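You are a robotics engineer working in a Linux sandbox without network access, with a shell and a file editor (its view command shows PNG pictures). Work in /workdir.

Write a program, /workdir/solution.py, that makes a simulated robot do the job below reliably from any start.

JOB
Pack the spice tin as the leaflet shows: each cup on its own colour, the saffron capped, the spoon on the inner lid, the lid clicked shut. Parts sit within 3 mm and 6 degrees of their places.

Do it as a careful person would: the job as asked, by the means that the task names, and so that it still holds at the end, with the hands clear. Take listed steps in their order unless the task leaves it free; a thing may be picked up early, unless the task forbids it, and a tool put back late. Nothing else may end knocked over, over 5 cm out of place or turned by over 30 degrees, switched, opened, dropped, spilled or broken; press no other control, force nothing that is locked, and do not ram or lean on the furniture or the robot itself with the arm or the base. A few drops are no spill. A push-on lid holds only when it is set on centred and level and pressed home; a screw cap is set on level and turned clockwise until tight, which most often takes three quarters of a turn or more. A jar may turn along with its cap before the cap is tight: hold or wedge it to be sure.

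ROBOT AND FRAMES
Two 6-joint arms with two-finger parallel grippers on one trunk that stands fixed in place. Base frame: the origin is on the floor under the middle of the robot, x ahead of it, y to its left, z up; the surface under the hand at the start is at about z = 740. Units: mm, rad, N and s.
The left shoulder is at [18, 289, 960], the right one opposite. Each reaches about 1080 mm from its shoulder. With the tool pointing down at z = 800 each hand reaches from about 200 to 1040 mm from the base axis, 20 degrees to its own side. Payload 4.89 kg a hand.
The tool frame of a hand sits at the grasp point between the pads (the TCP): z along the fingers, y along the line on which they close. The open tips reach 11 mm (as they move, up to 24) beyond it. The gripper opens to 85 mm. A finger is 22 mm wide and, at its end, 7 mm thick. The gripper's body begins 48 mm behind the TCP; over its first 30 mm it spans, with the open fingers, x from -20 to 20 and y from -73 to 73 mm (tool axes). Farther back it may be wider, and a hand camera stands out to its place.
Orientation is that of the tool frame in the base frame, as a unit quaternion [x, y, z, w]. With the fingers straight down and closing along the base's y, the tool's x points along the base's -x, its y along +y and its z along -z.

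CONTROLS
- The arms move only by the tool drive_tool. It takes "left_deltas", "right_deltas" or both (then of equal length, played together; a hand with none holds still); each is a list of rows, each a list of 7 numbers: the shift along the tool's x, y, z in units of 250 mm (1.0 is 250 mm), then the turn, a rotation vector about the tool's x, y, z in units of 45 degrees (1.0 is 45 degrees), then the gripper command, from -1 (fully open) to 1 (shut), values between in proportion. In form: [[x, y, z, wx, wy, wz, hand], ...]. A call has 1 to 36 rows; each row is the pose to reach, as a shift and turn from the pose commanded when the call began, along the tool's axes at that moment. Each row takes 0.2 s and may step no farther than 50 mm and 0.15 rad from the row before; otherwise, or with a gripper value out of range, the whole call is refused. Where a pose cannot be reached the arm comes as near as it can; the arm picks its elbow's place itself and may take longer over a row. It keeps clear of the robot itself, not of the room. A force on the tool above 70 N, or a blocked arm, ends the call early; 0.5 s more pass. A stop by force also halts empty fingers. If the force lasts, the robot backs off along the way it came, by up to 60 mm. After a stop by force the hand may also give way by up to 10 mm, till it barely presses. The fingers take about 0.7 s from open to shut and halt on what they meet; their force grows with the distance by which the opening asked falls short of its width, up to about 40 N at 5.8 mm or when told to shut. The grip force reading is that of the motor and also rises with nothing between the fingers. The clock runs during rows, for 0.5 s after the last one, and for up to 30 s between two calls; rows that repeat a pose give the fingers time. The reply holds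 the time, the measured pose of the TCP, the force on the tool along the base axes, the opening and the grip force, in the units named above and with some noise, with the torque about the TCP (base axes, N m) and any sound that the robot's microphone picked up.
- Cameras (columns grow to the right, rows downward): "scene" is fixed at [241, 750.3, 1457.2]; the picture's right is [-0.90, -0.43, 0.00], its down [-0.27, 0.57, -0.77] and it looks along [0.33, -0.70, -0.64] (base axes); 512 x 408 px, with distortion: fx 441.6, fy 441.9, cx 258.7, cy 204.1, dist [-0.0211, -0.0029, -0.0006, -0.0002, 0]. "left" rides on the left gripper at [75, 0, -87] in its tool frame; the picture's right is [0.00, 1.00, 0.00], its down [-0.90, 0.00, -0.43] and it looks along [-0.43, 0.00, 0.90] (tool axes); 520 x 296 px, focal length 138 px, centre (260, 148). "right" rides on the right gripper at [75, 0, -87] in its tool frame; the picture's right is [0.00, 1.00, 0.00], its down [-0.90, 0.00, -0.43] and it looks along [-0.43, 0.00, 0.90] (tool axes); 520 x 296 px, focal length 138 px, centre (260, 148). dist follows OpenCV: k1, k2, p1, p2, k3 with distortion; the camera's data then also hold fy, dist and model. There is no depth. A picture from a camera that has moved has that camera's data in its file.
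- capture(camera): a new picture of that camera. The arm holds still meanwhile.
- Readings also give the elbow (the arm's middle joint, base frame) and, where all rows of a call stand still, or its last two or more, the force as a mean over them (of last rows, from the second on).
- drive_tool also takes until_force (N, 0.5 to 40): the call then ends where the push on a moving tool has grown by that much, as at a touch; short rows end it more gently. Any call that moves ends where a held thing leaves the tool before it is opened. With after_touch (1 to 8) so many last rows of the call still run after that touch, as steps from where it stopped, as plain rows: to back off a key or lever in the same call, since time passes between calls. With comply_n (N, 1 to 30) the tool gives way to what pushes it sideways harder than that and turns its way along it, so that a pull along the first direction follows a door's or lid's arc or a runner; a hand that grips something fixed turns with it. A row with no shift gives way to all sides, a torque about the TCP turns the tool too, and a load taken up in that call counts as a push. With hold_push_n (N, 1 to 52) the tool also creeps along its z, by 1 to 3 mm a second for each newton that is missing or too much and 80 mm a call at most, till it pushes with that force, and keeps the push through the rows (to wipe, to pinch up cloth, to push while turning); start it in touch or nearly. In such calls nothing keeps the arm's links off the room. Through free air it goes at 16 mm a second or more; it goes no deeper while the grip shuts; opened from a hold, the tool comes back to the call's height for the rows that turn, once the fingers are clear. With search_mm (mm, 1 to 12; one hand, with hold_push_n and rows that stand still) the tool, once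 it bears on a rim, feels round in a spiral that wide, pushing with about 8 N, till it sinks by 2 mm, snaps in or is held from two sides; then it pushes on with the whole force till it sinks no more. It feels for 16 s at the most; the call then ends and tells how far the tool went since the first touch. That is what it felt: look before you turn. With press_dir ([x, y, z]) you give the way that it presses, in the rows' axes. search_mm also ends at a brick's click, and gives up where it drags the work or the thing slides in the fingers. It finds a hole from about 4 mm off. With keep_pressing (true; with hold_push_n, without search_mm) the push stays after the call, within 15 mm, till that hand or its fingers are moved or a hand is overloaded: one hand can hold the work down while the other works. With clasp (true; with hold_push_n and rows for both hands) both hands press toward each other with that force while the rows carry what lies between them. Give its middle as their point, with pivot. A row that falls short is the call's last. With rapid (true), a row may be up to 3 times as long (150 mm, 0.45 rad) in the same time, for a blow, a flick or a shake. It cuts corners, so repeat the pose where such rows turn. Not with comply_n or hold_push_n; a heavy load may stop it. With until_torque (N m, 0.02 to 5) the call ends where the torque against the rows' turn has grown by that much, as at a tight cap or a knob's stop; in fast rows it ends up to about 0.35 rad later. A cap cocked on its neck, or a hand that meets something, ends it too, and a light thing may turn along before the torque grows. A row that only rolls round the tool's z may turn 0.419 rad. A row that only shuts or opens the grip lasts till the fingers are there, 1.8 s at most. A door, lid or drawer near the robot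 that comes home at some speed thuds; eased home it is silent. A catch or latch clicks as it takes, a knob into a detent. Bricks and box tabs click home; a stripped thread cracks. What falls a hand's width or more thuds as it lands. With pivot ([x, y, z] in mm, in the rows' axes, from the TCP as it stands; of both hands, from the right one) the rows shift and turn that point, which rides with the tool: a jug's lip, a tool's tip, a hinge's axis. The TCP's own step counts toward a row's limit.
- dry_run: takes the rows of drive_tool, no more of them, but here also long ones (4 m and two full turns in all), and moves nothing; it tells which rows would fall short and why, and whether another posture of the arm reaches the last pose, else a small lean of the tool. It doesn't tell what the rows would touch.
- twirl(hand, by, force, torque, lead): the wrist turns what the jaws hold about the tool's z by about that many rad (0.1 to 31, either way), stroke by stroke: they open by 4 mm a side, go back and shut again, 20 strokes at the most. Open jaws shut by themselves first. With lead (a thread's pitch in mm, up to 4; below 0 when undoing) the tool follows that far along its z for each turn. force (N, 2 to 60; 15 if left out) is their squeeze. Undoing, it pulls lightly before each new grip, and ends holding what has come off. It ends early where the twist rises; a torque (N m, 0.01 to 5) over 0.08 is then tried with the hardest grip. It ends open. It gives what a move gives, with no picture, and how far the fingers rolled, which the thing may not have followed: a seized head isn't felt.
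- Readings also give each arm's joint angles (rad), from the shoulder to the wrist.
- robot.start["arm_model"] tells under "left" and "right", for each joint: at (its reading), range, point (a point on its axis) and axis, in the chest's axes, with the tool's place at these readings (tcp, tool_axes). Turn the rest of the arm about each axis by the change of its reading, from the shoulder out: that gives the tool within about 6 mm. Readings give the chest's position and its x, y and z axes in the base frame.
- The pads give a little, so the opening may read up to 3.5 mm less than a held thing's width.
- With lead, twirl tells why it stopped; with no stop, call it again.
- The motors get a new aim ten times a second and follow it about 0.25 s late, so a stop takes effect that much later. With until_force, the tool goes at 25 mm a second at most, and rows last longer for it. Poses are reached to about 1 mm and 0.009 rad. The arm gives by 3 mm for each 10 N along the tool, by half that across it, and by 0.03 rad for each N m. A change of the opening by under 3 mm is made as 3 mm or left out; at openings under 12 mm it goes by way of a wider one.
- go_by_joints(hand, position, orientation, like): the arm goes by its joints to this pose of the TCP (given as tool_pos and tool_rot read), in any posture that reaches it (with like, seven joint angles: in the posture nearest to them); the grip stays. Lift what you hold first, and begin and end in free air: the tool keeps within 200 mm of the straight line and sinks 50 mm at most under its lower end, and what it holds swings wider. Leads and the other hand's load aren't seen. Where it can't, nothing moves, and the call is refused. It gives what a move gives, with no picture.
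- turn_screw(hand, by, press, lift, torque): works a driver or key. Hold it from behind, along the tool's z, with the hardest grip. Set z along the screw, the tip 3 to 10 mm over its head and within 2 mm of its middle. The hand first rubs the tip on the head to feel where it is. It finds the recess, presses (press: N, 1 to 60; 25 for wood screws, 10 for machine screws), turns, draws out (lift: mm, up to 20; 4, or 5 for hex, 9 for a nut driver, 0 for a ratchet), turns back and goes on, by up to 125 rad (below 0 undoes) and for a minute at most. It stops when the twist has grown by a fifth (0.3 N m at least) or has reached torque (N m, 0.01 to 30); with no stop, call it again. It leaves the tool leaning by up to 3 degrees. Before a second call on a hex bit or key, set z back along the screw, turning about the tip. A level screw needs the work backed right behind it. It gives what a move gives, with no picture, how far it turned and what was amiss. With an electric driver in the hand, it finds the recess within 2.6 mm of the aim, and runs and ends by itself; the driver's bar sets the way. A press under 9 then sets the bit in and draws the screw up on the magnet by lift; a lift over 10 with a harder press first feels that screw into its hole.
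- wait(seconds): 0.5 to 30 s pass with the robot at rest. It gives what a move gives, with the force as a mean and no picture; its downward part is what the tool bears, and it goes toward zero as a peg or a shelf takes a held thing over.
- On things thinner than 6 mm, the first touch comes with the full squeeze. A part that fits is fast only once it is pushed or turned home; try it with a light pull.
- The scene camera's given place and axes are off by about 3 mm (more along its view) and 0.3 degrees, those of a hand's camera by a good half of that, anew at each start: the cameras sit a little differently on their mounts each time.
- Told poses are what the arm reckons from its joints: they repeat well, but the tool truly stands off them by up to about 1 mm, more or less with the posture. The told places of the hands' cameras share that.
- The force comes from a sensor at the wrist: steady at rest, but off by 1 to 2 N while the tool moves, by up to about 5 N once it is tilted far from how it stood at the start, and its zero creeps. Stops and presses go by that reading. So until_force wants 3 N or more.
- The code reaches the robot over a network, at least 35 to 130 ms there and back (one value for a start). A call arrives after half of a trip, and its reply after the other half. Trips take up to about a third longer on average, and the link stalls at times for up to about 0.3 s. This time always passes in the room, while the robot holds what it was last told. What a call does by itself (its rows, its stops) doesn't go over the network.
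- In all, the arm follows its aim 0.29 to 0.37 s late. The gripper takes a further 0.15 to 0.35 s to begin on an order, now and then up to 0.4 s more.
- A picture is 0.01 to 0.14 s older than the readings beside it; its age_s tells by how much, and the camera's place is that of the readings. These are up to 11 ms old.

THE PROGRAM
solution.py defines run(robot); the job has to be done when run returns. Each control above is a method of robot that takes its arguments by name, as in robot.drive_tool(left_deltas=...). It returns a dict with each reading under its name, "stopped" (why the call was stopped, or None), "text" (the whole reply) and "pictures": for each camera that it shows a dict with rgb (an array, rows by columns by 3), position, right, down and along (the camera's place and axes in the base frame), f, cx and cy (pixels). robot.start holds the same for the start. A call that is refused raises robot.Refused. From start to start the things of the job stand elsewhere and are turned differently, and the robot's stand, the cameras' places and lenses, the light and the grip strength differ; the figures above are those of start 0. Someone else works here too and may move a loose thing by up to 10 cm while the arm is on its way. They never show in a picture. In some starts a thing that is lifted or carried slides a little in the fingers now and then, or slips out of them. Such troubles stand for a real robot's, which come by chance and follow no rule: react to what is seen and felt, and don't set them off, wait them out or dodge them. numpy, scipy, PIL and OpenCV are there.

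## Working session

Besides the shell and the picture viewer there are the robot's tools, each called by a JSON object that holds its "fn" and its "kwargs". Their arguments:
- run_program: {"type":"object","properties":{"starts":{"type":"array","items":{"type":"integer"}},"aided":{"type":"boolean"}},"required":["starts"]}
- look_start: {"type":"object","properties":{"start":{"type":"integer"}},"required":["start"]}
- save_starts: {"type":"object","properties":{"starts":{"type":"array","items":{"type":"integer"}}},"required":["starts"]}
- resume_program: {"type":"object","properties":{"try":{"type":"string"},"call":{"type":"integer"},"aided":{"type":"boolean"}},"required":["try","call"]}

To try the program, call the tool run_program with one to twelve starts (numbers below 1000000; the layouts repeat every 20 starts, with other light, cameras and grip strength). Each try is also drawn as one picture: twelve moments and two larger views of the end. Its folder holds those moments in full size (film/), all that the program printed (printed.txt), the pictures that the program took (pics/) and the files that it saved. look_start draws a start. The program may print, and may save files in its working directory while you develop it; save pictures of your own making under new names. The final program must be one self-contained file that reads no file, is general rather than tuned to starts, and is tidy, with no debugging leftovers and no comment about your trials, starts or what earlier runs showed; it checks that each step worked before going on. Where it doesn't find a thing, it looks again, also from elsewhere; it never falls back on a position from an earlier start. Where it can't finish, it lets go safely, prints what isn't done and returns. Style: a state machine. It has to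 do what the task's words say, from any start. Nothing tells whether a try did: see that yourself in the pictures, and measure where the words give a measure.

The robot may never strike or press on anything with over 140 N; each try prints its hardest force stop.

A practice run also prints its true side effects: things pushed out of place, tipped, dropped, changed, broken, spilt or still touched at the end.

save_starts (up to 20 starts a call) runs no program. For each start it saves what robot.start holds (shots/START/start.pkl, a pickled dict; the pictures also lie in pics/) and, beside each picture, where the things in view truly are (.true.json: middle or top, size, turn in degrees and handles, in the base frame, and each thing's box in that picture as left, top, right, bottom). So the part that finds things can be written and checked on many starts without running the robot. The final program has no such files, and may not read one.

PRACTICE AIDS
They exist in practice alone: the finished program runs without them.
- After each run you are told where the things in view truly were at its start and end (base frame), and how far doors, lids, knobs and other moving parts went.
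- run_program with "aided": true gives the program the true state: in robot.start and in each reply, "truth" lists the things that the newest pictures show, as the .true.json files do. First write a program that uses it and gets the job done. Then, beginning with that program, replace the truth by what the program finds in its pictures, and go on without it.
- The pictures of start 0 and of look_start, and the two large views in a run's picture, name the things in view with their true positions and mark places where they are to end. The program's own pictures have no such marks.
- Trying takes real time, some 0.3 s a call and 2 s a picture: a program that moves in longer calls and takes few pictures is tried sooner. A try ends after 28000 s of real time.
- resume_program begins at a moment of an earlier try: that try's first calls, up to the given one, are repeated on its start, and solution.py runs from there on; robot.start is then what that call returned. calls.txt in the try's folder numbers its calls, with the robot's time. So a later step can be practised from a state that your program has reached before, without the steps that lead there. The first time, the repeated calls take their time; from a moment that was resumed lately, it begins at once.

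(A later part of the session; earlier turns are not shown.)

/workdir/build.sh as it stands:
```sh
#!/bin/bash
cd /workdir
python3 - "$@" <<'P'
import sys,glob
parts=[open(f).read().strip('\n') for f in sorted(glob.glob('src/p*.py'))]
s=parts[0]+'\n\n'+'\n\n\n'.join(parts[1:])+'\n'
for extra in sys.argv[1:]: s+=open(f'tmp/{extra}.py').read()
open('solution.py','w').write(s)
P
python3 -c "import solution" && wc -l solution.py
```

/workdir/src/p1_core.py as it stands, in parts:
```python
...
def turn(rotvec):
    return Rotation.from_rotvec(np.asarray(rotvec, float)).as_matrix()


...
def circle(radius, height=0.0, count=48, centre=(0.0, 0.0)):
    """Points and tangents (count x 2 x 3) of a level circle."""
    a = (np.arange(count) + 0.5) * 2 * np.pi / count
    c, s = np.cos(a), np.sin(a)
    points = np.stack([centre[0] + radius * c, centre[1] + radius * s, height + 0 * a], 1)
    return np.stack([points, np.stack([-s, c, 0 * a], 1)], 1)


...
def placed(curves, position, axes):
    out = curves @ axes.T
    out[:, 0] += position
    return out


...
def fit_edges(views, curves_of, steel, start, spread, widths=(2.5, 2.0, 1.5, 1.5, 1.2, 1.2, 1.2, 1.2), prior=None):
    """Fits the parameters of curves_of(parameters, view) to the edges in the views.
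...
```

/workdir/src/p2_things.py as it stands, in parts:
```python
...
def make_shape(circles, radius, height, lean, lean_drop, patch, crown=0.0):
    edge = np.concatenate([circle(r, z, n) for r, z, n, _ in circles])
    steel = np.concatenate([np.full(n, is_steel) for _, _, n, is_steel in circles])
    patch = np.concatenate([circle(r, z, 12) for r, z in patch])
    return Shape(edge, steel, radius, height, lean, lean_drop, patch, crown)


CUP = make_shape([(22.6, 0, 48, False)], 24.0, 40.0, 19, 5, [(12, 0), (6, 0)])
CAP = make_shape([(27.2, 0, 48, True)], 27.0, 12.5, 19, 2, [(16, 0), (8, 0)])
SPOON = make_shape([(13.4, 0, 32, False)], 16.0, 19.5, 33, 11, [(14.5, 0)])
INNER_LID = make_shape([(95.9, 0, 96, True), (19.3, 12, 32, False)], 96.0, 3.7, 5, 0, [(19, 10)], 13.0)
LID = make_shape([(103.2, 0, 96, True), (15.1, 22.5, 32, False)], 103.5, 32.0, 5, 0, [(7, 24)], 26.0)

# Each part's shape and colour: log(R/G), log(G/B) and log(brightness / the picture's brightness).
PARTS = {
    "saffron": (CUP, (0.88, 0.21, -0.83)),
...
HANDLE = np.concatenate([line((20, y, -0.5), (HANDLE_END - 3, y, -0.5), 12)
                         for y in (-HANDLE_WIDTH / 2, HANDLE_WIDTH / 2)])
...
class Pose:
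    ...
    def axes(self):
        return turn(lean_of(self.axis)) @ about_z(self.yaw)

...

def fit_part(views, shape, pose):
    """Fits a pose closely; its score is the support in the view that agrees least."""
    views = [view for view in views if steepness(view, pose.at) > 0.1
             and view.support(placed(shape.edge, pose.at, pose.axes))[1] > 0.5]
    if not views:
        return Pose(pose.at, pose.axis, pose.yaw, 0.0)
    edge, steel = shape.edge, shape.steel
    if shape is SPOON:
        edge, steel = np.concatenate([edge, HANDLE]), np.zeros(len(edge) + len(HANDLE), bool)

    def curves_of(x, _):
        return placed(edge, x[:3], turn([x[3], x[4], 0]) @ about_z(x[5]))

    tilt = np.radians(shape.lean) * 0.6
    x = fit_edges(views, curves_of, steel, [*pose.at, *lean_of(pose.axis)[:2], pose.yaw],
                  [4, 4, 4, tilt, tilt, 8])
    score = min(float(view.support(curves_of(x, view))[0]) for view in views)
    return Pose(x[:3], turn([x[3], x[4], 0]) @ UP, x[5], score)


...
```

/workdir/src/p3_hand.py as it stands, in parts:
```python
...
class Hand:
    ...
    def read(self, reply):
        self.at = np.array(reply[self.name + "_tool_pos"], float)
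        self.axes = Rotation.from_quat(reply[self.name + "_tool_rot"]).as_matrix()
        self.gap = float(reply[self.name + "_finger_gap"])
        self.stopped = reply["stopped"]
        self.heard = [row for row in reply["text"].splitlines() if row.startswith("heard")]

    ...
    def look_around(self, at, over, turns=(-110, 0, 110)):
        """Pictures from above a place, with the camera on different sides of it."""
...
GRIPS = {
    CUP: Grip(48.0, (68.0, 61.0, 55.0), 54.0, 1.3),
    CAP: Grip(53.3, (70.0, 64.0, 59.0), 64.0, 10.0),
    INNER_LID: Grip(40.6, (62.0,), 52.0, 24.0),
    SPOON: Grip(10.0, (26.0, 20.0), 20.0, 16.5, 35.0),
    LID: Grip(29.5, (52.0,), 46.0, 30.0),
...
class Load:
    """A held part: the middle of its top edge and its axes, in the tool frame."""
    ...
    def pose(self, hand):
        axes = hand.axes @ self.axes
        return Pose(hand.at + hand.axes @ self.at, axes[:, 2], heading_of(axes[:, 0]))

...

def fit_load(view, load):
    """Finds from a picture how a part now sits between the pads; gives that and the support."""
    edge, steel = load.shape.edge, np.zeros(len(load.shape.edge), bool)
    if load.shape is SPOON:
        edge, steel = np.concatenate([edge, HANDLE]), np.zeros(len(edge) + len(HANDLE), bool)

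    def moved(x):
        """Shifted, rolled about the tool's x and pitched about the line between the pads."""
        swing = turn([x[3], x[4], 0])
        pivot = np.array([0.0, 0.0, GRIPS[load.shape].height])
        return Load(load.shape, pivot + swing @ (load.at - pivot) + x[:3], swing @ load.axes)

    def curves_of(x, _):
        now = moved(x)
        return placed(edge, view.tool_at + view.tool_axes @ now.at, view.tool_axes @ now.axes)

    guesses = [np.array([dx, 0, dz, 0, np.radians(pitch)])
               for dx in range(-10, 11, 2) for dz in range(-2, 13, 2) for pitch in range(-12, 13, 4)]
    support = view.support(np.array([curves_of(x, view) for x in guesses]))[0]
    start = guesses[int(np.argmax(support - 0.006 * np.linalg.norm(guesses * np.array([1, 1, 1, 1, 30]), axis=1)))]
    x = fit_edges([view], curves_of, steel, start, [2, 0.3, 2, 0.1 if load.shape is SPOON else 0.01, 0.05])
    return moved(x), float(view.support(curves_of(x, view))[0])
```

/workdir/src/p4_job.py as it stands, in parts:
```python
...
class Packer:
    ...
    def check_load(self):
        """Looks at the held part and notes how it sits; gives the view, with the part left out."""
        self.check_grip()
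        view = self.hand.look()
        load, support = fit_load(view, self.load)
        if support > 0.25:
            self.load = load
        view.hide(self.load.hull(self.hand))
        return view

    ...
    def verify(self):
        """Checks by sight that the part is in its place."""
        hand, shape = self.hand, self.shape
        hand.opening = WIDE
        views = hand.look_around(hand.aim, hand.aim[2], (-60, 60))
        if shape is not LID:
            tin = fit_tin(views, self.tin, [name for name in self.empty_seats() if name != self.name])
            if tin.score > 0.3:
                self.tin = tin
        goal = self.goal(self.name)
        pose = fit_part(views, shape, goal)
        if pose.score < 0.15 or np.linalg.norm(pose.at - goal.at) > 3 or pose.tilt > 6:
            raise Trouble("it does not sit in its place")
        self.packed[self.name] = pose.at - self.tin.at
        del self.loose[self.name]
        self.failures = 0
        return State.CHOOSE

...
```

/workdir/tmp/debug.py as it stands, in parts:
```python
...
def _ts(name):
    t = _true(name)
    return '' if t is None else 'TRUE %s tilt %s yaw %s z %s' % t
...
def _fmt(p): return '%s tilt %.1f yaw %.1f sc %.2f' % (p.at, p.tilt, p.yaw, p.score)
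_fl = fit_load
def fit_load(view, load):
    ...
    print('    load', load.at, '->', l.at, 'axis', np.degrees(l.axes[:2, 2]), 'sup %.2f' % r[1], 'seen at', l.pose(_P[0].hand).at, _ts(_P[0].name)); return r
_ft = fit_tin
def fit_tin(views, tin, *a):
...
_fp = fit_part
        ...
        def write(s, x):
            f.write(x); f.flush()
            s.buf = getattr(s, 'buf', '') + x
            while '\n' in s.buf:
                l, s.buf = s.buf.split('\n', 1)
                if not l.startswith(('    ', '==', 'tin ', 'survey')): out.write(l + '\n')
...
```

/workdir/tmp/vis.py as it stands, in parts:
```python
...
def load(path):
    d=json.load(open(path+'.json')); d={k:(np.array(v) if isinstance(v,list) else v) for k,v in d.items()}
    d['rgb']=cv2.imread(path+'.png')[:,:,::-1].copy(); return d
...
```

```bash
cd /workdir && grep -v '^survey' runs/008_start1/debug.txt | cut -c1-200 | head -28; echo; grep -v '^survey' runs/008_start7/debug.txt | cut -c1-200 | head -52
```

```text
tin [690.4   9.6 808. ] tilt 0.0 yaw 0.2 sc 0.77 TRUE [690.  10. 779.] tilt 0 yaw -90.0 z [750.0, 808.0] [array([0.1, 0.2, 0.4]), array([-0.6,  1.2, -0.8])]
== saffron (left) call 39 t=64 pic 17
    located [477.  376.4 784.3] tilt 18.0 yaw -0.9 sc 0.86 TRUE [482. 378. 766.] tilt 17 yaw 24.0 z [737.0, 794.0]
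    fit [476.9 377.4 783.4] tilt 17.3 yaw -0.9 sc 0.96 d [-0.1  1.  -0.9] TRUE [482. 378. 766.] tilt 17 yaw 24.0 z [737.0, 794.0]
    load [-0.   0.   1.6] -> [-1.4  0.2  0.9] axis [1.4 0.2] sup 0.92 seen at [691.6   9.4 862.7] TRUE [692.  10. 843.] tilt 1 yaw -67.0 z [822.0, 863.0]
    tin(1) [690.2   8.3 808. ] tilt 0.0 yaw 0.6 sc 0.78 d [-0.3 -1.2] TRUE [690.  10. 779.] tilt 0 yaw
    seat call 54
    ! call 60 [688.4   8.5 795.8] F [-0.5  0.5  0.8] Tq [ -90. -100.   30.] gap 47.7 stopped in row 12 (left hand): the force on the tool changed by as muc []
    tin(2) [690.    8.4 808. ] tilt 0.0 yaw 0.3 sc 0.72 d [-0.2  0.1] TRUE [690.  10. 779.] tilt 0 yaw
    fit [689.8   7.3 793.3] tilt 0.7 yaw -89.8 sc 0.92 d [-0.2 -1.1 -0.7] TRUE [690.   9. 774.] tilt 0 yaw -67.0 z [754.0, 794.0]
== cap (right) call 68 t=55 pic 24
    located [ 820.7 -110.6  761.8] tilt 0.0 yaw -1.4 sc 0.60 TRUE [ 820. -110.  756.] tilt 0 yaw 90.0 z [750.0, 763.0]
    fit [ 820.1 -111.   763. ] tilt 2.8 yaw -1.4 sc 0.72 d [-0.6 -0.4  1.2] TRUE [ 820. -110.  756.] tilt 0 yaw 90.0 z [750.0, 763.0]
    load [ 0.2 -0.   9.9] -> [ 1.2 -0.2  8.8] axis [0.2 0. ] sup 0.69 seen at [689.6   5.9 835. ] TRUE [689.   6. 829.] tilt 0 yaw 170.0 z [822.0, 836.0]
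    tin(1) [690.3   9.5 808. ] tilt 0.0 yaw 0.4 sc 0.64 d [0.3 1.1] TRUE [690.  10. 779.] tilt 0 yaw
    seat call 84
    ! call 88 [690.2   9.7 806.8] F [0.  0.4 1.3] Tq [-30. -50.   0.] gap 54.4 stopped in row 10 (right hand): the force on the tool changed by as mu []
    ! call 89 [690.2   9.9 805.3] F [-0.9  0.5 14.1] Tq [20. 60.  0.] gap 54.4  ['heard: snap']
    press (14,) [690.2   9.9 805.3] F [-0.9  0.5 14.1] Tq [20. 60.  0.]
    tin(2) [690.6   9.7 808. ] tilt 0.0 yaw 0.3 sc 0.60 d [0.2 0.2] TRUE [690.  10. 779.] tilt 0 yaw
    fit [691.1   3.7 800.4] tilt 4.9 yaw -89.8 sc 0.07 d [ 0.7 -4.9  3.9] TRUE [690.   9. 790.] tilt 0 yaw 170.0 z [784.0, 797.0]
cap: it does not sit in its place
== cap (right) call 98 t=169 pic 31
cap: it is not where it was seen
== cap (left) call 148 t=236 pic 51
cap: it is not where it was seen
== cap (left) call 199 t=303 pic 71
cap: it is not where it was seen

tin [589.9 -39.6 808. ] tilt 0.0 yaw -0.1 sc 0.75 TRUE [590. -40. 779.] tilt 0 yaw -90.0 z [750.0, 808.0] [array([1.9, 1.4, 0.3]), array([ 0.4, -0.4, -3.4])]
== saffron (left) call 39 t=64 pic 17
    located [458.8 338.7 788.8] tilt 0.0 yaw 3.2 sc 0.95 TRUE [458. 339. 770.] tilt 0 yaw 123.0 z [750.0, 790.0]
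    fit [460.5 338.7 786.1] tilt 1.0 yaw 3.2 sc 0.96 d [ 1.7  0.  -2.7] TRUE [458. 339. 770.] tilt 0 yaw 123.0 z [750.0, 790.0]
    load [0.2 0.  1.3] -> [0.6 0.  0.6] axis [0.6 0.2] sup 0.93 seen at [589.5 -39.9 862.6] TRUE [589. -40. 843.] tilt 0 yaw 123.0 z [823.0, 863.0]
    tin(1) [590.4 -40.  808. ] tilt 0.0 yaw 0.6 sc 0.79 d [ 0.5 -0.4] TRUE [590. -40. 779.] tilt 0 yaw
    seat call 54
    ! call 59 [591.  -40.1 794.3] F [0.2 0.4 0.8] Tq [-50. -10.   0.] gap 48.0 stopped in row 13 (left hand): the force on the tool changed by as muc []
    tin(2) [590.4 -40.4 808. ] tilt 0.0 yaw 0.3 sc 0.61 d [-0.  -0.4] TRUE [590. -40. 779.] tilt 0 yaw
    fit [590.7 -40.8 792.9] tilt 2.5 yaw -89.3 sc 0.90 d [ 0.3 -0.4 -1.1] TRUE [590. -40. 774.] tilt 0 yaw 123.0 z [754.0, 794.0]
== cap (right) call 67 t=55 pic 24
    located [ 720.3 -159.8  762.3] tilt 0.0 yaw -0.7 sc 0.60 TRUE [ 720. -160.  756.] tilt 0 yaw 90.0 z [750.0, 763.0]
    fit [ 719.6 -159.6  762.8] tilt 2.4 yaw -0.7 sc 0.67 d [-0.8  0.2  0.5] TRUE [ 720. -160.  756.] tilt 0 yaw 90.0 z [750.0, 763.0]
    load [ 0.3 -0.   9.6] -> [5.  0.1 8.3] axis [7.9 0. ] sup 0.74 seen at [588.  -37.2 835.3] TRUE [591. -41. 829.] tilt 0 yaw 40.0 z [822.0, 835.0]
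    tin(1) [589.8 -39.7 808. ] tilt 0.0 yaw -0.6 sc 0.72 d [-0.6  0.7] TRUE [590. -40. 779.] tilt 0 yaw
    seat call 84
    ! call 88 [593.9 -44.3 812.6] F [ 0.  -0.1 -1. ] Tq [50.  0. 20.] gap 54.2 stopped in row 6 (right hand): the force on the tool changed by as muc []
    ! call 93 [595.7 -44.9 813.8] F [-0.3 -0.2 -0.1] Tq [ 10. -10.  10.] gap 54.2 stopped in row 6 (right hand): the force on the tool changed by as muc []
    ! call 98 [594.2 -42.9 811. ] F [-0.2  0.  -1.4] Tq [ 50. -20.   0.] gap 54.2 stopped in row 7 (right hand): the force on the tool changed by as muc []
    ! call 103 [593.8 -43.7 810.3] F [-0.6 -0.6  0.6] Tq [  60. -150.    0.] gap 54.2 stopped in row 7 (right hand): the force on the tool changed by as muc []
    ! call 108 [592.3 -44.8 810.4] F [-0.2  0.4 -0.9] Tq [-20. -30.  30.] gap 54.2 stopped in row 7 (right hand): the force on the tool changed by as muc []
    ! call 112 [593.4 -46.  811.6] F [-0.4  0.1 -1.2] Tq [  90. -100.   10.] gap 54.2 stopped in row 7 (right hand): the force on the tool changed by as muc []
    ! call 117 [594.3 -45.6 811.3] F [-0.4  0.1 -1.1] Tq [ 20. -40.  10.] gap 54.2 stopped in row 7 (right hand): the force on the tool changed by as muc []
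    ! call 120 [597.4 -45.2 813.8] F [-0.5 -0.6 -0.1] Tq [ 60. -30.  30.] gap 54.2 stopped in row 5 (right hand): the force on the tool changed by as muc []
    ! call 123 [595.2 -42.4 813.4] F [-0.9 -0.4 -1. ] Tq [ 90. -70. -10.] gap 54.2 stopped in row 5 (right hand): the force on the tool changed by as muc []
    ! call 128 [592.6 -42.1 810.4] F [-0.3 -0.2 -1.4] Tq [ 70. -20.  10.] gap 54.2 stopped in row 7 (right hand): the force on the tool changed by as muc []
    ! call 133 [591.  -44.4 817.6] F [ 0.   0.  -1.7] Tq [50. 10. 10.] gap 54.2 stopped in row 4 (right hand): the force on the tool changed by as muc []
    ! call 138 [592.9 -48.  814.5] F [-0.4 -0.3 -0.4] Tq [ 90. -80.   0.] gap 54.2 stopped in row 5 (right hand): the force on the tool changed by as muc []
    ! call 141 [595.3 -47.2 812.3] F [-0.2 -0.3 -0.3] Tq [ 70. -60.  10.] gap 54.2 stopped in row 6 (right hand): the force on the tool changed by as muc []
cap: it does not go into its place
    ! call 145 [ 720.4 -159.7  771.2] F [-1.  -0.2  0.3] Tq [  40. -120.   30.] gap 54.2 stopped in row 27 (right hand): the force on the tool changed by as mu []
== cap (right) call 150 t=239 pic 29
    located [ 720.2 -159.5  762.4] tilt 0.0 yaw -0.7 sc 0.59 TRUE [ 720. -159.  756.] tilt 0 yaw 40.0 z [750.0, 763.0]
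    fit [ 719.6 -159.5  763.3] tilt 2.4 yaw -0.7 sc 0.66 d [-0.6  0.   0.9] TRUE [ 720. -159.  756.] tilt 0 yaw 40.0 z [750.0, 763.0]
    load [-0.1  0.   9.9] -> [-0.2  0.2 10.1] axis [-0.1 -0.1] sup 0.77 seen at [589.7 -40.1 834.6] TRUE [590. -40. 829.] tilt 1 yaw -10.0 z [822.0, 836.0]
    tin(1) [590.  -39.5 808. ] tilt 0.0 yaw -0.7 sc 0.73 d [0.2 0.3] TRUE [590. -40. 779.] tilt 0 yaw
    seat call 166
    ! call 170 [589.9 -40.2 807.3] F [-0.5 -0.3  0.6] Tq [ 50. -60.  30.] gap 54.2 stopped in row 10 (right hand): the force on the tool changed by as mu []
    ! call 171 [590.5 -39.8 805.6] F [-3.9 -1.9 15.3] Tq [-50.  10.  20.] gap 54.2  ['heard: snap']
    press (14,) [590.5 -39.8 805.6] F [-3.9 -1.9 15.3] Tq [-50.  10.  20.]
    tin(2) [590.2 -39.5 808. ] tilt 0.0 yaw -0.1 sc 0.65 d [0.2 0. ] TRUE [590. -40. 779.] tilt 0 yaw
    fit [589.2 -41.4 802.2] tilt 17.3 yaw -90.1 sc 0.23 d [-1.3 -1.5  5.7] TRUE [590. -40. 790.] tilt 0 yaw -10.0 z [784.0, 797.0]
cap: it does not sit in its place
== cap (right) call 180 t=287 pic 36
cap: it is not where it was seen
cap: it is not to be seen
== cap (left) call 249 t=373 pic 64
cap: it is not where it was seen
cap: it is not to be seen
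== cap (left) call 317 t=486 pic 92
cap: it is not where it was seen
Not done: cap, cinnamon, cardamom, pepper, ginger, turmeric, sugar, inner lid, spoon, lid
```

```bash
cd /workdir && cat > tmp/show.py <<'E'
import sys,pickle,cv2,numpy as np
def crop(l,c=(260,165),w=200,h=160,z=4):
    im=l['pic']['rgb'][max(0,c[1]-h//2):c[1]+h//2,c[0]-w//2:c[0]+w//2]
    im=cv2.resize(im,None,fx=z,fy=z,interpolation=cv2.INTER_CUBIC)[...,::-1].copy()
    cv2.putText(im,l['state']+' '+str(l['name']),(5,20),0,0.6,(255,0,0),2); return im
def sheet(ims,cols,out='tmp/a.png'):
    while len(ims)%cols: ims.append(ims[0]*0)
    cv2.imwrite(out,np.vstack([np.hstack(ims[i:i+cols]) for i in range(0,len(ims),cols)]))
def L(run): return pickle.load(open(f'/workdir/runs/{run}/log.pkl','rb'))
E
python3 - <<'E'
import sys; sys.path.insert(0,'tmp')
from show import *
ims=[]
for r in ('008_start1','008_start7'):
    ls=[l for l in L(r) if l['name']=='cap' and l['state'] in('carry','verify')]
    ims+=[crop(l,w=150,h=130) for l in (ls[0],ls[-2],ls[-1])]
sheet(ims,3)
E
```

```text
(no output)
```

View /workdir/tmp/a.png

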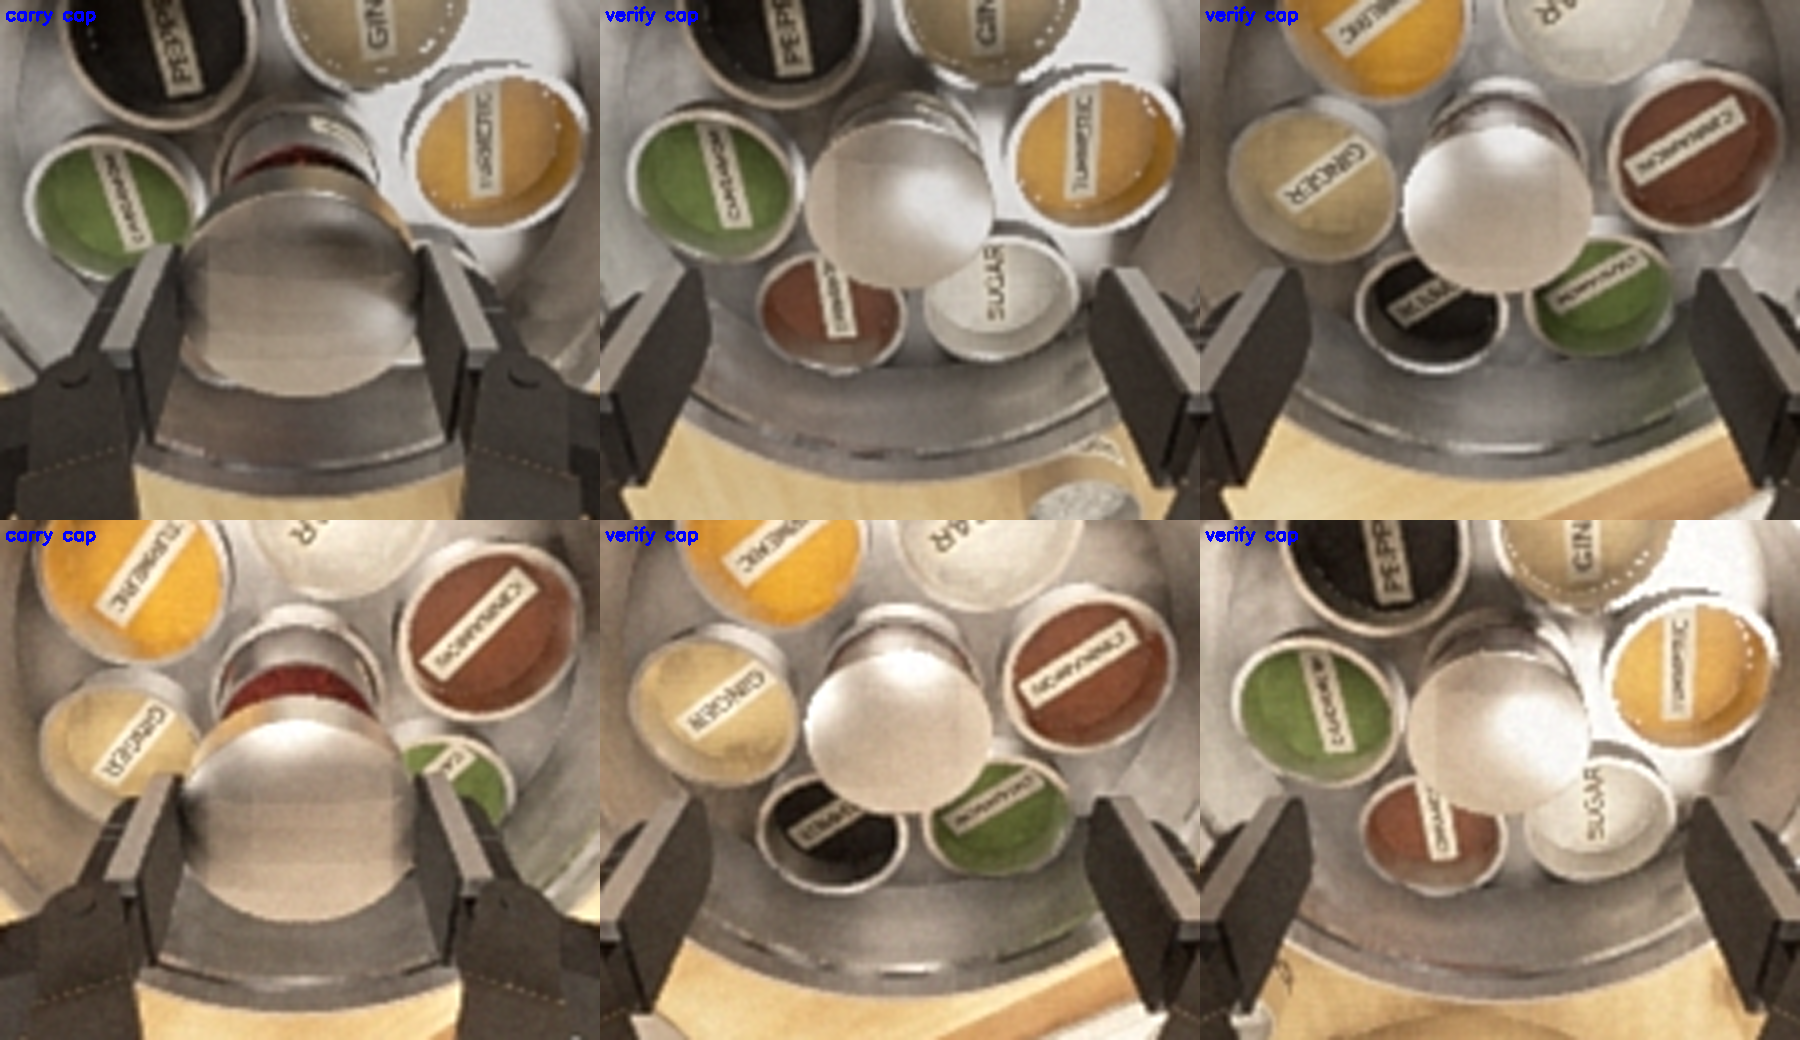

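```bash
cd /workdir && python3 - <<'E'
s=open('src/p2_things.py').read()
s=s.replace('''def fit_part(views, shape, pose):
    """Fits a pose closely; its score is the support in the view that agrees least."""''','''def all_edges(shape, on_wood):
    """A shape's curves with the spoon's handle, and which of their points part steel from wood."""
    handle = HANDLE[:len(HANDLE) * (shape is SPOON)]
    return np.concatenate([shape.edge, handle]), np.append(shape.steel & on_wood, np.zeros(len(handle), bool))


def fit_part(views, shape, pose, on_wood=True):
    """Fits a pose closely; its score is the support in the view that agrees least."""''')
s=s.replace('''    edge, steel = shape.edge, shape.steel
    if shape is SPOON:
        edge, steel = np.concatenate([edge, HANDLE]), np.zeros(len(edge) + len(HANDLE), bool)
''','''    edge, steel = all_edges(shape, on_wood)
''')
open('src/p2_things.py','w').write(s)
s=open('src/p3_hand.py').read()
a=s.index('def fit_load')
s=s[:a]+'''def fit_load(view, load):
    """How a part now sits between the pads: as before, unless the picture clearly shows it otherwise."""
    shape = load.shape
    edge, steel = all_edges(shape, on_wood=shape in (INNER_LID, LID))
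    if shape in (CUP, CAP):
        foot = circle(shape.radius, -shape.height)
        foot = foot[foot[:, 0] @ load.axes[0] > 0.6 * shape.radius]     # the side that faces the camera
        edge, steel = np.concatenate([edge, foot]), np.append(steel, np.zeros(len(foot), bool))
    pivot = np.array([0.0, 0.0, GRIPS[shape].height])

    def moved(x):
        """Shifted, rolled about the tool's x and pitched about the line between the pads."""
        swing = turn([x[3], x[4], 0])
        return Load(shape, pivot + swing @ (load.at - pivot) + x[:3], swing @ load.axes)

    def curves_of(x, _):
        now = moved(x)
        return placed(edge, view.tool_at + view.tool_axes @ now.at, view.tool_axes @ now.axes)

    roll = 0.1 if shape is SPOON else 0.01
    still = fit_edges([view], curves_of, steel, np.zeros(5), [0.4, 0.3, 0.4, roll / 5, 0.01])
    guesses = np.array([(dx, 0, dz, 0, np.radians(pitch)) for dx in np.arange(-9, 10, 1.5)
                        for dz in np.arange(-3, 13, 1.5) for pitch in range(-15, 16, 3)])
    support = view.support(np.array([curves_of(x, view) for x in guesses]))[0]
    start = guesses[np.argmax(support - 0.006 * np.linalg.norm(guesses * (1, 1, 1, 1, 30), axis=1))]
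    slid = fit_edges([view], curves_of, steel, start, [2, 0.3, 2, roll, 0.05])
    before, after = (float(view.support(curves_of(x, view))[0]) for x in (still, slid))
    DBG(still, before, slid, after)
    return moved(slid) if after > max(before + 0.1, 0.3) else moved(still / 2)
'''
open('src/p3_hand.py','w').write(s)
s=open('src/p4_job.py').read()
s=s.replace('''        load, support = fit_load(view, self.load)
        if support > 0.25:
            self.load = load
''','''        self.load = fit_load(view, self.load)
''')
s=s.replace("pose = fit_part(views, shape, goal)","pose = fit_part(views, shape, goal, on_wood=shape is LID)")
open('src/p4_job.py','w').write(s)
s=open('tmp/debug.py').read()
a=s.index('_fl = fit_load'); b=s.index('_ft = fit_tin')
s=s[:a]+'''def DBG(still, before, slid, after):
    k = np.array([1, 1, 1, 57.3, 57.3]); print('    still', still * k, '%.2f' % before, 'slid', slid * k, '%.2f' % after)
_fl = fit_load
def fit_load(view, load):
    l = _fl(view, load)
    print('    load', load.at, '->', l.at, 'axis', np.degrees(l.axes[:2, 2]), 'seen at', l.pose(_P[0].hand).at, _ts(_P[0].name)); return l
'''+s[b:]
s=s.replace("def fit_part(views, shape, pose):\n    r = _fp(views, shape, pose)","def fit_part(views, shape, pose, **k):\n    r = _fp(views, shape, pose, **k)")
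open('tmp/debug.py','w').write(s)
open('tmp/lidonly.py','w').write('\nORDER = ("inner lid", "spoon", "lid")\nTRIES = 1\n')
E
./build.sh debug lidonly
```

```text
1233 solution.py
```

{"fn": "run_program", "kwargs": {"starts": [7,1], "aided": true}}

```text
start 7: the program ran to its end; ended at 190 s after 115 calls; force stops 0; side effects: none; picture: runs/009_start7/film.png
truly, at the start (base frame, mm): turmeric cup middle [437.0, -28.0, 770.0], turned -141.0 degrees; ginger cup middle [474.0, 134.0, 770.0], turned -95.0 degrees; pepper cup middle [387.0, -240.0, 766.0], turned 161.0 degrees; cardamom cup middle [386.0, 135.0, 766.0], turned -107.0 degrees; cinnamon cup middle [429.0, -338.0, 770.0], turned -86.0 degrees; sugar cup middle [720.0, 80.0, 770.0], turned -83.0 degrees; saffron cup middle [458.0, 339.0, 770.0], turned 123.0 degrees; flat inner lid middle [665.0, -343.0, 758.0], turned 3.0 degrees; spice spoon middle [426.0, 59.0, 760.0], turned -26.0 degrees; small cup lid middle [720.0, -160.0, 756.0], turned 90.0 degrees; spice tin lid middle [640.0, 245.0, 779.0], turned 90.0 degrees; spice tin leaflet middle [910.0, 65.0, 873.0], turned -90.0 degrees; spice tin middle [590.0, -40.0, 779.0], turned -90.0 degrees
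truly, at the end (base frame, mm): turmeric cup middle [437.0, -28.0, 770.0], turned -141.0 degrees; ginger cup middle [474.0, 134.0, 770.0], turned -95.0 degrees; pepper cup middle [387.0, -240.0, 766.0], turned 161.0 degrees; cardamom cup middle [386.0, 135.0, 766.0], turned -107.0 degrees; cinnamon cup middle [429.0, -338.0, 770.0], turned -86.0 degrees; sugar cup middle [720.0, 80.0, 770.0], turned -83.0 degrees; saffron cup middle [458.0, 339.0, 770.0], turned 123.0 degrees; flat inner lid middle [591.0, -40.0, 808.0], turned 3.0 degrees; spice spoon middle [426.0, 59.0, 760.0], turned -26.0 degrees; small cup lid middle [720.0, -160.0, 756.0], turned 90.0 degrees; spice tin lid middle [640.0, 245.0, 779.0], turned 90.0 degrees
inner lid: it does not sit in its place
inner lid: it is not where it was seen
Not done: inner lid, spoon, lid

start 1: the program ran to its end; ended at 188 s after 115 calls; force stops 0; side effects: none; picture: runs/009_start1/film.png
truly, at the start (base frame, mm): turmeric cup middle [529.0, -397.0, 770.0], turned 140.0 degrees; ginger cup middle [537.0, 155.0, 770.0], turned -27.0 degrees; pepper cup middle [590.0, -156.0, 770.0], turned -134.0 degrees; cardamom cup middle [574.0, 396.0, 770.0], turned -176.0 degrees; cinnamon cup middle [534.0, -279.0, 770.0], turned 171.0 degrees; sugar cup middle [629.0, 161.0, 770.0], turned -7.0 degrees; saffron cup middle [482.0, 378.0, 766.0], turned 24.0 degrees; flat inner lid middle [747.0, -345.0, 758.0], turned 163.0 degrees; spice spoon middle [519.0, -3.0, 760.0], turned 104.0 degrees; small cup lid middle [820.0, -110.0, 756.0], turned 90.0 degrees; spice tin lid middle [782.0, 388.0, 778.0], turned 120.0 degrees; spice tin middle [690.0, 10.0, 779.0], turned -90.0 degrees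; spice board middle [685.0, 10.0, 745.0], turned -90.0 degrees
truly, at the end (base frame, mm): turmeric cup middle [529.0, -397.0, 770.0], turned 140.0 degrees; ginger cup middle [537.0, 155.0, 770.0], turned -27.0 degrees; pepper cup middle [590.0, -156.0, 770.0], turned -134.0 degrees; cardamom cup middle [574.0, 396.0, 770.0], turned -176.0 degrees; cinnamon cup middle [534.0, -279.0, 770.0], turned 171.0 degrees; sugar cup middle [629.0, 161.0, 770.0], turned -7.0 degrees; saffron cup middle [482.0, 378.0, 766.0], turned 24.0 degrees; flat inner lid middle [690.0, 9.0, 808.0], turned 163.0 degrees; spice spoon middle [519.0, -3.0, 760.0], turned 104.0 degrees; small cup lid middle [820.0, -110.0, 756.0], turned 90.0 degrees; spice tin lid middle [782.0, 388.0, 778.0], turned 120.0 degrees
inner lid: it does not sit in its place
inner lid: it is not where it was seen
Not done: inner lid, spoon, lid
```

```bash
cd /workdir && for r in runs/009_*; do echo $r; grep -v '^survey' $r/debug.txt | sed 's/stopped in row \([0-9]*\).*as muc/touch \1/' | cut -c1-200 | head -60; done
```

```text
runs/009_start1
tin [690.6   9.6 808. ] tilt 0.0 yaw 0.4 sc 0.78 TRUE [690.  10. 779.] tilt 0 yaw -90.0 z [750.0, 808.0] [array([0.3, 0. , 0.4]), array([-0.7,  1.2, -0.8])]
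    tin(3) [690.5   9.4 808. ] tilt 0.0 yaw 0.4 sc 0.60 d [-0.  -0.2] TRUE [690.  10. 779.] tilt 0 yaw
== inner lid (right) call 46 t=82 pic 20
    located [ 747.9 -345.8  753.5] tilt 0.0 yaw 1.0 sc 0.72 TRUE [ 747. -345.  758.] tilt 0 yaw 163.0 z [750.0, 767.0]
    fit [ 747.6 -345.6  753.7] tilt 0.5 yaw 1.0 sc 0.75 d [-0.2  0.2  0.1] TRUE [ 747. -345.  758.] tilt 0 yaw 163.0 z [750.0, 767.0]
    still [ 0.5 -0.1  0.3  0.   0.4] 0.70 slid [ 0.5 -0.   0.4  0.2  0.5] 0.70
    load [ 0.4 -0.  24.5] -> [ 0.7 -0.1 24.6] axis [-0.2  0. ] seen at [690.1   9.6 825.2] TRUE [690.   9. 830.] tilt 0 yaw 163.0 z [822.0, 839.0]
    seat call 62
    ! call 66 [691.7   9.4 828. ] F [ 0.1  0.1 -0.2] Tq [ 0. 10. 10.] gap 40.7 touch 9 []
    tin(2) [690.2   9.6 808. ] tilt 0.0 yaw 1.0 sc 0.79 d [-0.4  0.2] TRUE [690.  10. 779.] tilt 0 yaw
    fit [690.4   8.8 808.2] tilt 1.2 yaw -90.8 sc 0.88 d [ 0.2 -0.7  4.5] TRUE [690.   9. 808.] tilt 0 yaw 163.0 z [800.0, 817.0]
inner lid: it does not sit in its place
    tin(3) [690.5   9.6 808. ] tilt 0.0 yaw 1.0 sc 0.67 d [ 0.3 -0. ] TRUE [690.  10. 779.] tilt 0 yaw
== inner lid (right) call 79 t=135 pic 30
inner lid: it is not where it was seen
Not done: inner lid, spoon, lid
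runs/009_start7
tin [589.9 -39.6 808. ] tilt 0.0 yaw -0.1 sc 0.75 TRUE [590. -40. 779.] tilt 0 yaw -90.0 z [750.0, 808.0] [array([1.9, 1.4, 0.2]), array([ 0.3, -0.6, -3.3])]
    tin(3) [590.1 -39.6 808. ] tilt 0.0 yaw -0.1 sc 0.65 d [ 0.2 -0.1] TRUE [590. -40. 779.] tilt 0 yaw
== inner lid (right) call 46 t=83 pic 20
    located [ 665.6 -342.6  753.5] tilt 0.0 yaw 4.4 sc 0.52 TRUE [ 665. -343.  758.] tilt 0 yaw 3.0 z [750.0, 767.0]
    fit [ 665.7 -342.2  753.5] tilt 0.2 yaw 4.4 sc 0.60 d [ 0.1  0.4 -0.1] TRUE [ 665. -343.  758.] tilt 0 yaw 3.0 z [750.0, 767.0]
    still [ 0.5  0.3  0.3 -0.  -0. ] 0.67 slid [ 0.5  0.3  0.3 -0.1 -0.1] 0.67
    load [-0. -0. 24.] -> [ 0.2  0.2 24.1] axis [ 0. -0.] seen at [589.6 -39.7 825. ] TRUE [590. -40. 830.] tilt 0 yaw 3.0 z [822.0, 839.0]
    seat call 62
    ! call 66 [591.  -40.  827.4] F [-0.2  0.4 -0.1] Tq [-70.  30. -10.] gap 40.6 touch 9 []
    tin(2) [589.7 -39.4 808. ] tilt 0.0 yaw 0.2 sc 0.78 d [-0.4  0.2] TRUE [590. -40. 779.] tilt 0 yaw
    fit [590.  -39.8 807.4] tilt 0.9 yaw -91.3 sc 0.81 d [ 0.3 -0.4  3.7] TRUE [591. -40. 808.] tilt 0 yaw 3.0 z [800.0, 817.0]
inner lid: it does not sit in its place
    tin(3) [589.8 -39.4 808. ] tilt 0.0 yaw 0.3 sc 0.75 d [ 0.1 -0. ] TRUE [590. -40. 779.] tilt 0 yaw
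== inner lid (right) call 79 t=137 pic 30
inner lid: it is not where it was seen
Not done: inner lid, spoon, lid
```

```bash
cd /workdir && python3 - <<'E'
import sys; sys.path.insert(0,'tmp')
from show import *
ims=[]
for r in ('009_start1','009_start7'):
    ls=[l for l in L(r) if l['name']=='inner lid' and l['state'] in('carry','verify')]
    ims+=[crop(l,c=(260,148),w=300,h=280,z=2) for l in (ls[0],ls[1],ls[2])]
sheet(ims,3)
E
```

```text
(no output)
```

View /workdir/tmp/a.png

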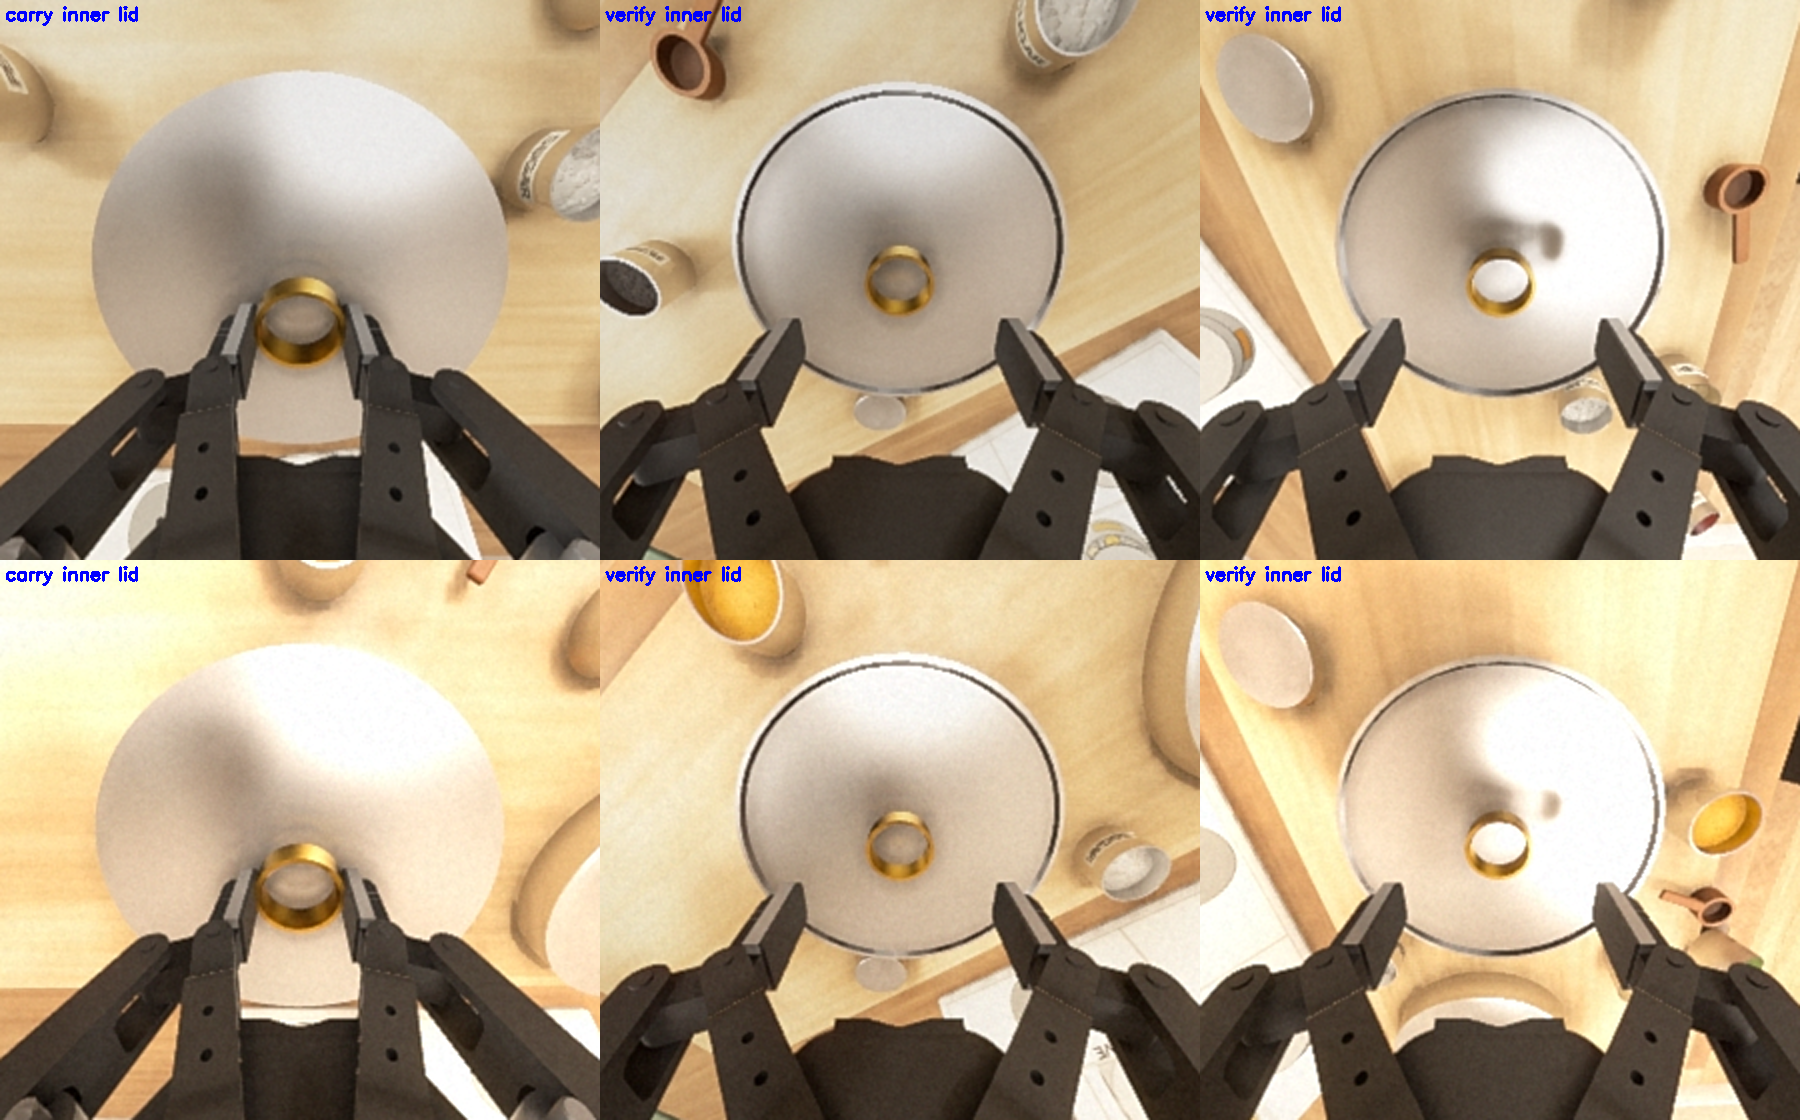

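```bash
cd /workdir && python3 - <<'E'
s=open('src/p2_things.py').read()
s=s.replace('''LID = make_shape([(103.2''','''LID = make_shape([(103.2''')
s=s.replace('''
# Each part's shape''','''# What stands out of the inner lid once it lies in the tin.
RING = make_shape([(19.3, 12.5, 32, False), (19.3, 0.5, 32, False)], 20.5, 3.7, 5, 0, [(19, 10)], 13.0)

# Each part's shape''')
open('src/p2_things.py','w').write(s)
s=open('src/p4_job.py').read()
s=s.replace("pose = fit_part(views, shape, goal, on_wood=shape is LID)","pose = fit_part(views, RING if shape is INNER_LID else shape, goal, on_wood=shape is LID)")
s=s.replace("hand.look_around(hand.aim, hand.aim[2], (-60, 60))","hand.look_around(hand.aim, hand.aim[2])")
open('src/p4_job.py','w').write(s)
E
cat > dbg.sh <<'E'
#!/bin/bash
for r in "$@"; do echo $r; grep -v '^survey' $r/debug.txt | sed 's/stopped in row \([0-9]*\).*as muc/touch \1/' | cut -c1-200; done
E
chmod +x dbg.sh; ./build.sh debug lidonly
```

```text
1235 solution.py
```

{"fn": "run_program", "kwargs": {"starts": [7,1], "aided": true}}

```text
start 7: the program ran to its end; ended at 300 s after 174 calls; force stops 0; side effects: none; picture: runs/010_start7/film.png
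truly, at the start (base frame, mm): turmeric cup middle [437.0, -28.0, 770.0], turned -141.0 degrees; ginger cup middle [474.0, 134.0, 770.0], turned -95.0 degrees; pepper cup middle [387.0, -240.0, 766.0], turned 161.0 degrees; cardamom cup middle [386.0, 135.0, 766.0], turned -107.0 degrees; cinnamon cup middle [429.0, -338.0, 770.0], turned -86.0 degrees; sugar cup middle [720.0, 80.0, 770.0], turned -83.0 degrees; saffron cup middle [458.0, 339.0, 770.0], turned 123.0 degrees; flat inner lid middle [665.0, -343.0, 758.0], turned 3.0 degrees; spice spoon middle [426.0, 59.0, 760.0], turned -26.0 degrees; small cup lid middle [720.0, -160.0, 756.0], turned 90.0 degrees; spice tin lid middle [640.0, 245.0, 779.0], turned 90.0 degrees; spice tin leaflet middle [910.0, 65.0, 873.0], turned -90.0 degrees; spice tin middle [590.0, -40.0, 779.0], turned -90.0 degrees
truly, at the end (base frame, mm): turmeric cup middle [437.0, -28.0, 770.0], turned -141.0 degrees; ginger cup middle [474.0, 134.0, 770.0], turned -95.0 degrees; pepper cup middle [387.0, -240.0, 766.0], turned 161.0 degrees; cardamom cup middle [386.0, 135.0, 766.0], turned -107.0 degrees; cinnamon cup middle [429.0, -338.0, 770.0], turned -86.0 degrees; sugar cup middle [720.0, 80.0, 770.0], turned -83.0 degrees; saffron cup middle [458.0, 339.0, 770.0], turned 123.0 degrees; small cup lid middle [720.0, -160.0, 756.0], turned 90.0 degrees; spice tin lid middle [590.0, -40.0, 825.0], turned 90.0 degrees
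inner lid: the right hand was stopped: stopped in row 5 (right hand): the held thing left the tool; the commanded pose is now the measured one
The tin is packed and shut.

start 1: the program ran to its end; ended at 175 s after 103 calls; force stops 0; side effects: none; picture: runs/010_start1/film.png
truly, at the start (base frame, mm): turmeric cup middle [529.0, -397.0, 770.0], turned 140.0 degrees; ginger cup middle [537.0, 155.0, 770.0], turned -27.0 degrees; pepper cup middle [590.0, -156.0, 770.0], turned -134.0 degrees; cardamom cup middle [574.0, 396.0, 770.0], turned -176.0 degrees; cinnamon cup middle [534.0, -279.0, 770.0], turned 171.0 degrees; sugar cup middle [629.0, 161.0, 770.0], turned -7.0 degrees; saffron cup middle [482.0, 378.0, 766.0], turned 24.0 degrees; flat inner lid middle [747.0, -345.0, 758.0], turned 163.0 degrees; spice spoon middle [519.0, -3.0, 760.0], turned 104.0 degrees; small cup lid middle [820.0, -110.0, 756.0], turned 90.0 degrees; spice tin lid middle [782.0, 388.0, 778.0], turned 120.0 degrees; spice tin middle [690.0, 10.0, 779.0], turned -90.0 degrees; spice board middle [685.0, 10.0, 745.0], turned -90.0 degrees
truly, at the end (base frame, mm): turmeric cup middle [529.0, -397.0, 770.0], turned 140.0 degrees; ginger cup middle [537.0, 155.0, 770.0], turned -27.0 degrees; pepper cup middle [590.0, -156.0, 770.0], turned -134.0 degrees; cardamom cup middle [574.0, 396.0, 770.0], turned -176.0 degrees; cinnamon cup middle [534.0, -279.0, 770.0], turned 171.0 degrees; sugar cup middle [629.0, 161.0, 770.0], turned -7.0 degrees; saffron cup middle [482.0, 378.0, 766.0], turned 24.0 degrees; flat inner lid middle [690.0, 10.0, 808.0], turned 158.0 degrees; spice spoon middle [519.0, -3.0, 760.0], turned 104.0 degrees; small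 cup lid middle [820.0, -110.0, 756.0], turned 90.0 degrees; spice tin lid middle [782.0, 388.0, 778.0], turned 120.0 degrees
spoon: it has been moved
spoon: it has been moved
Not done: spoon, lid
```

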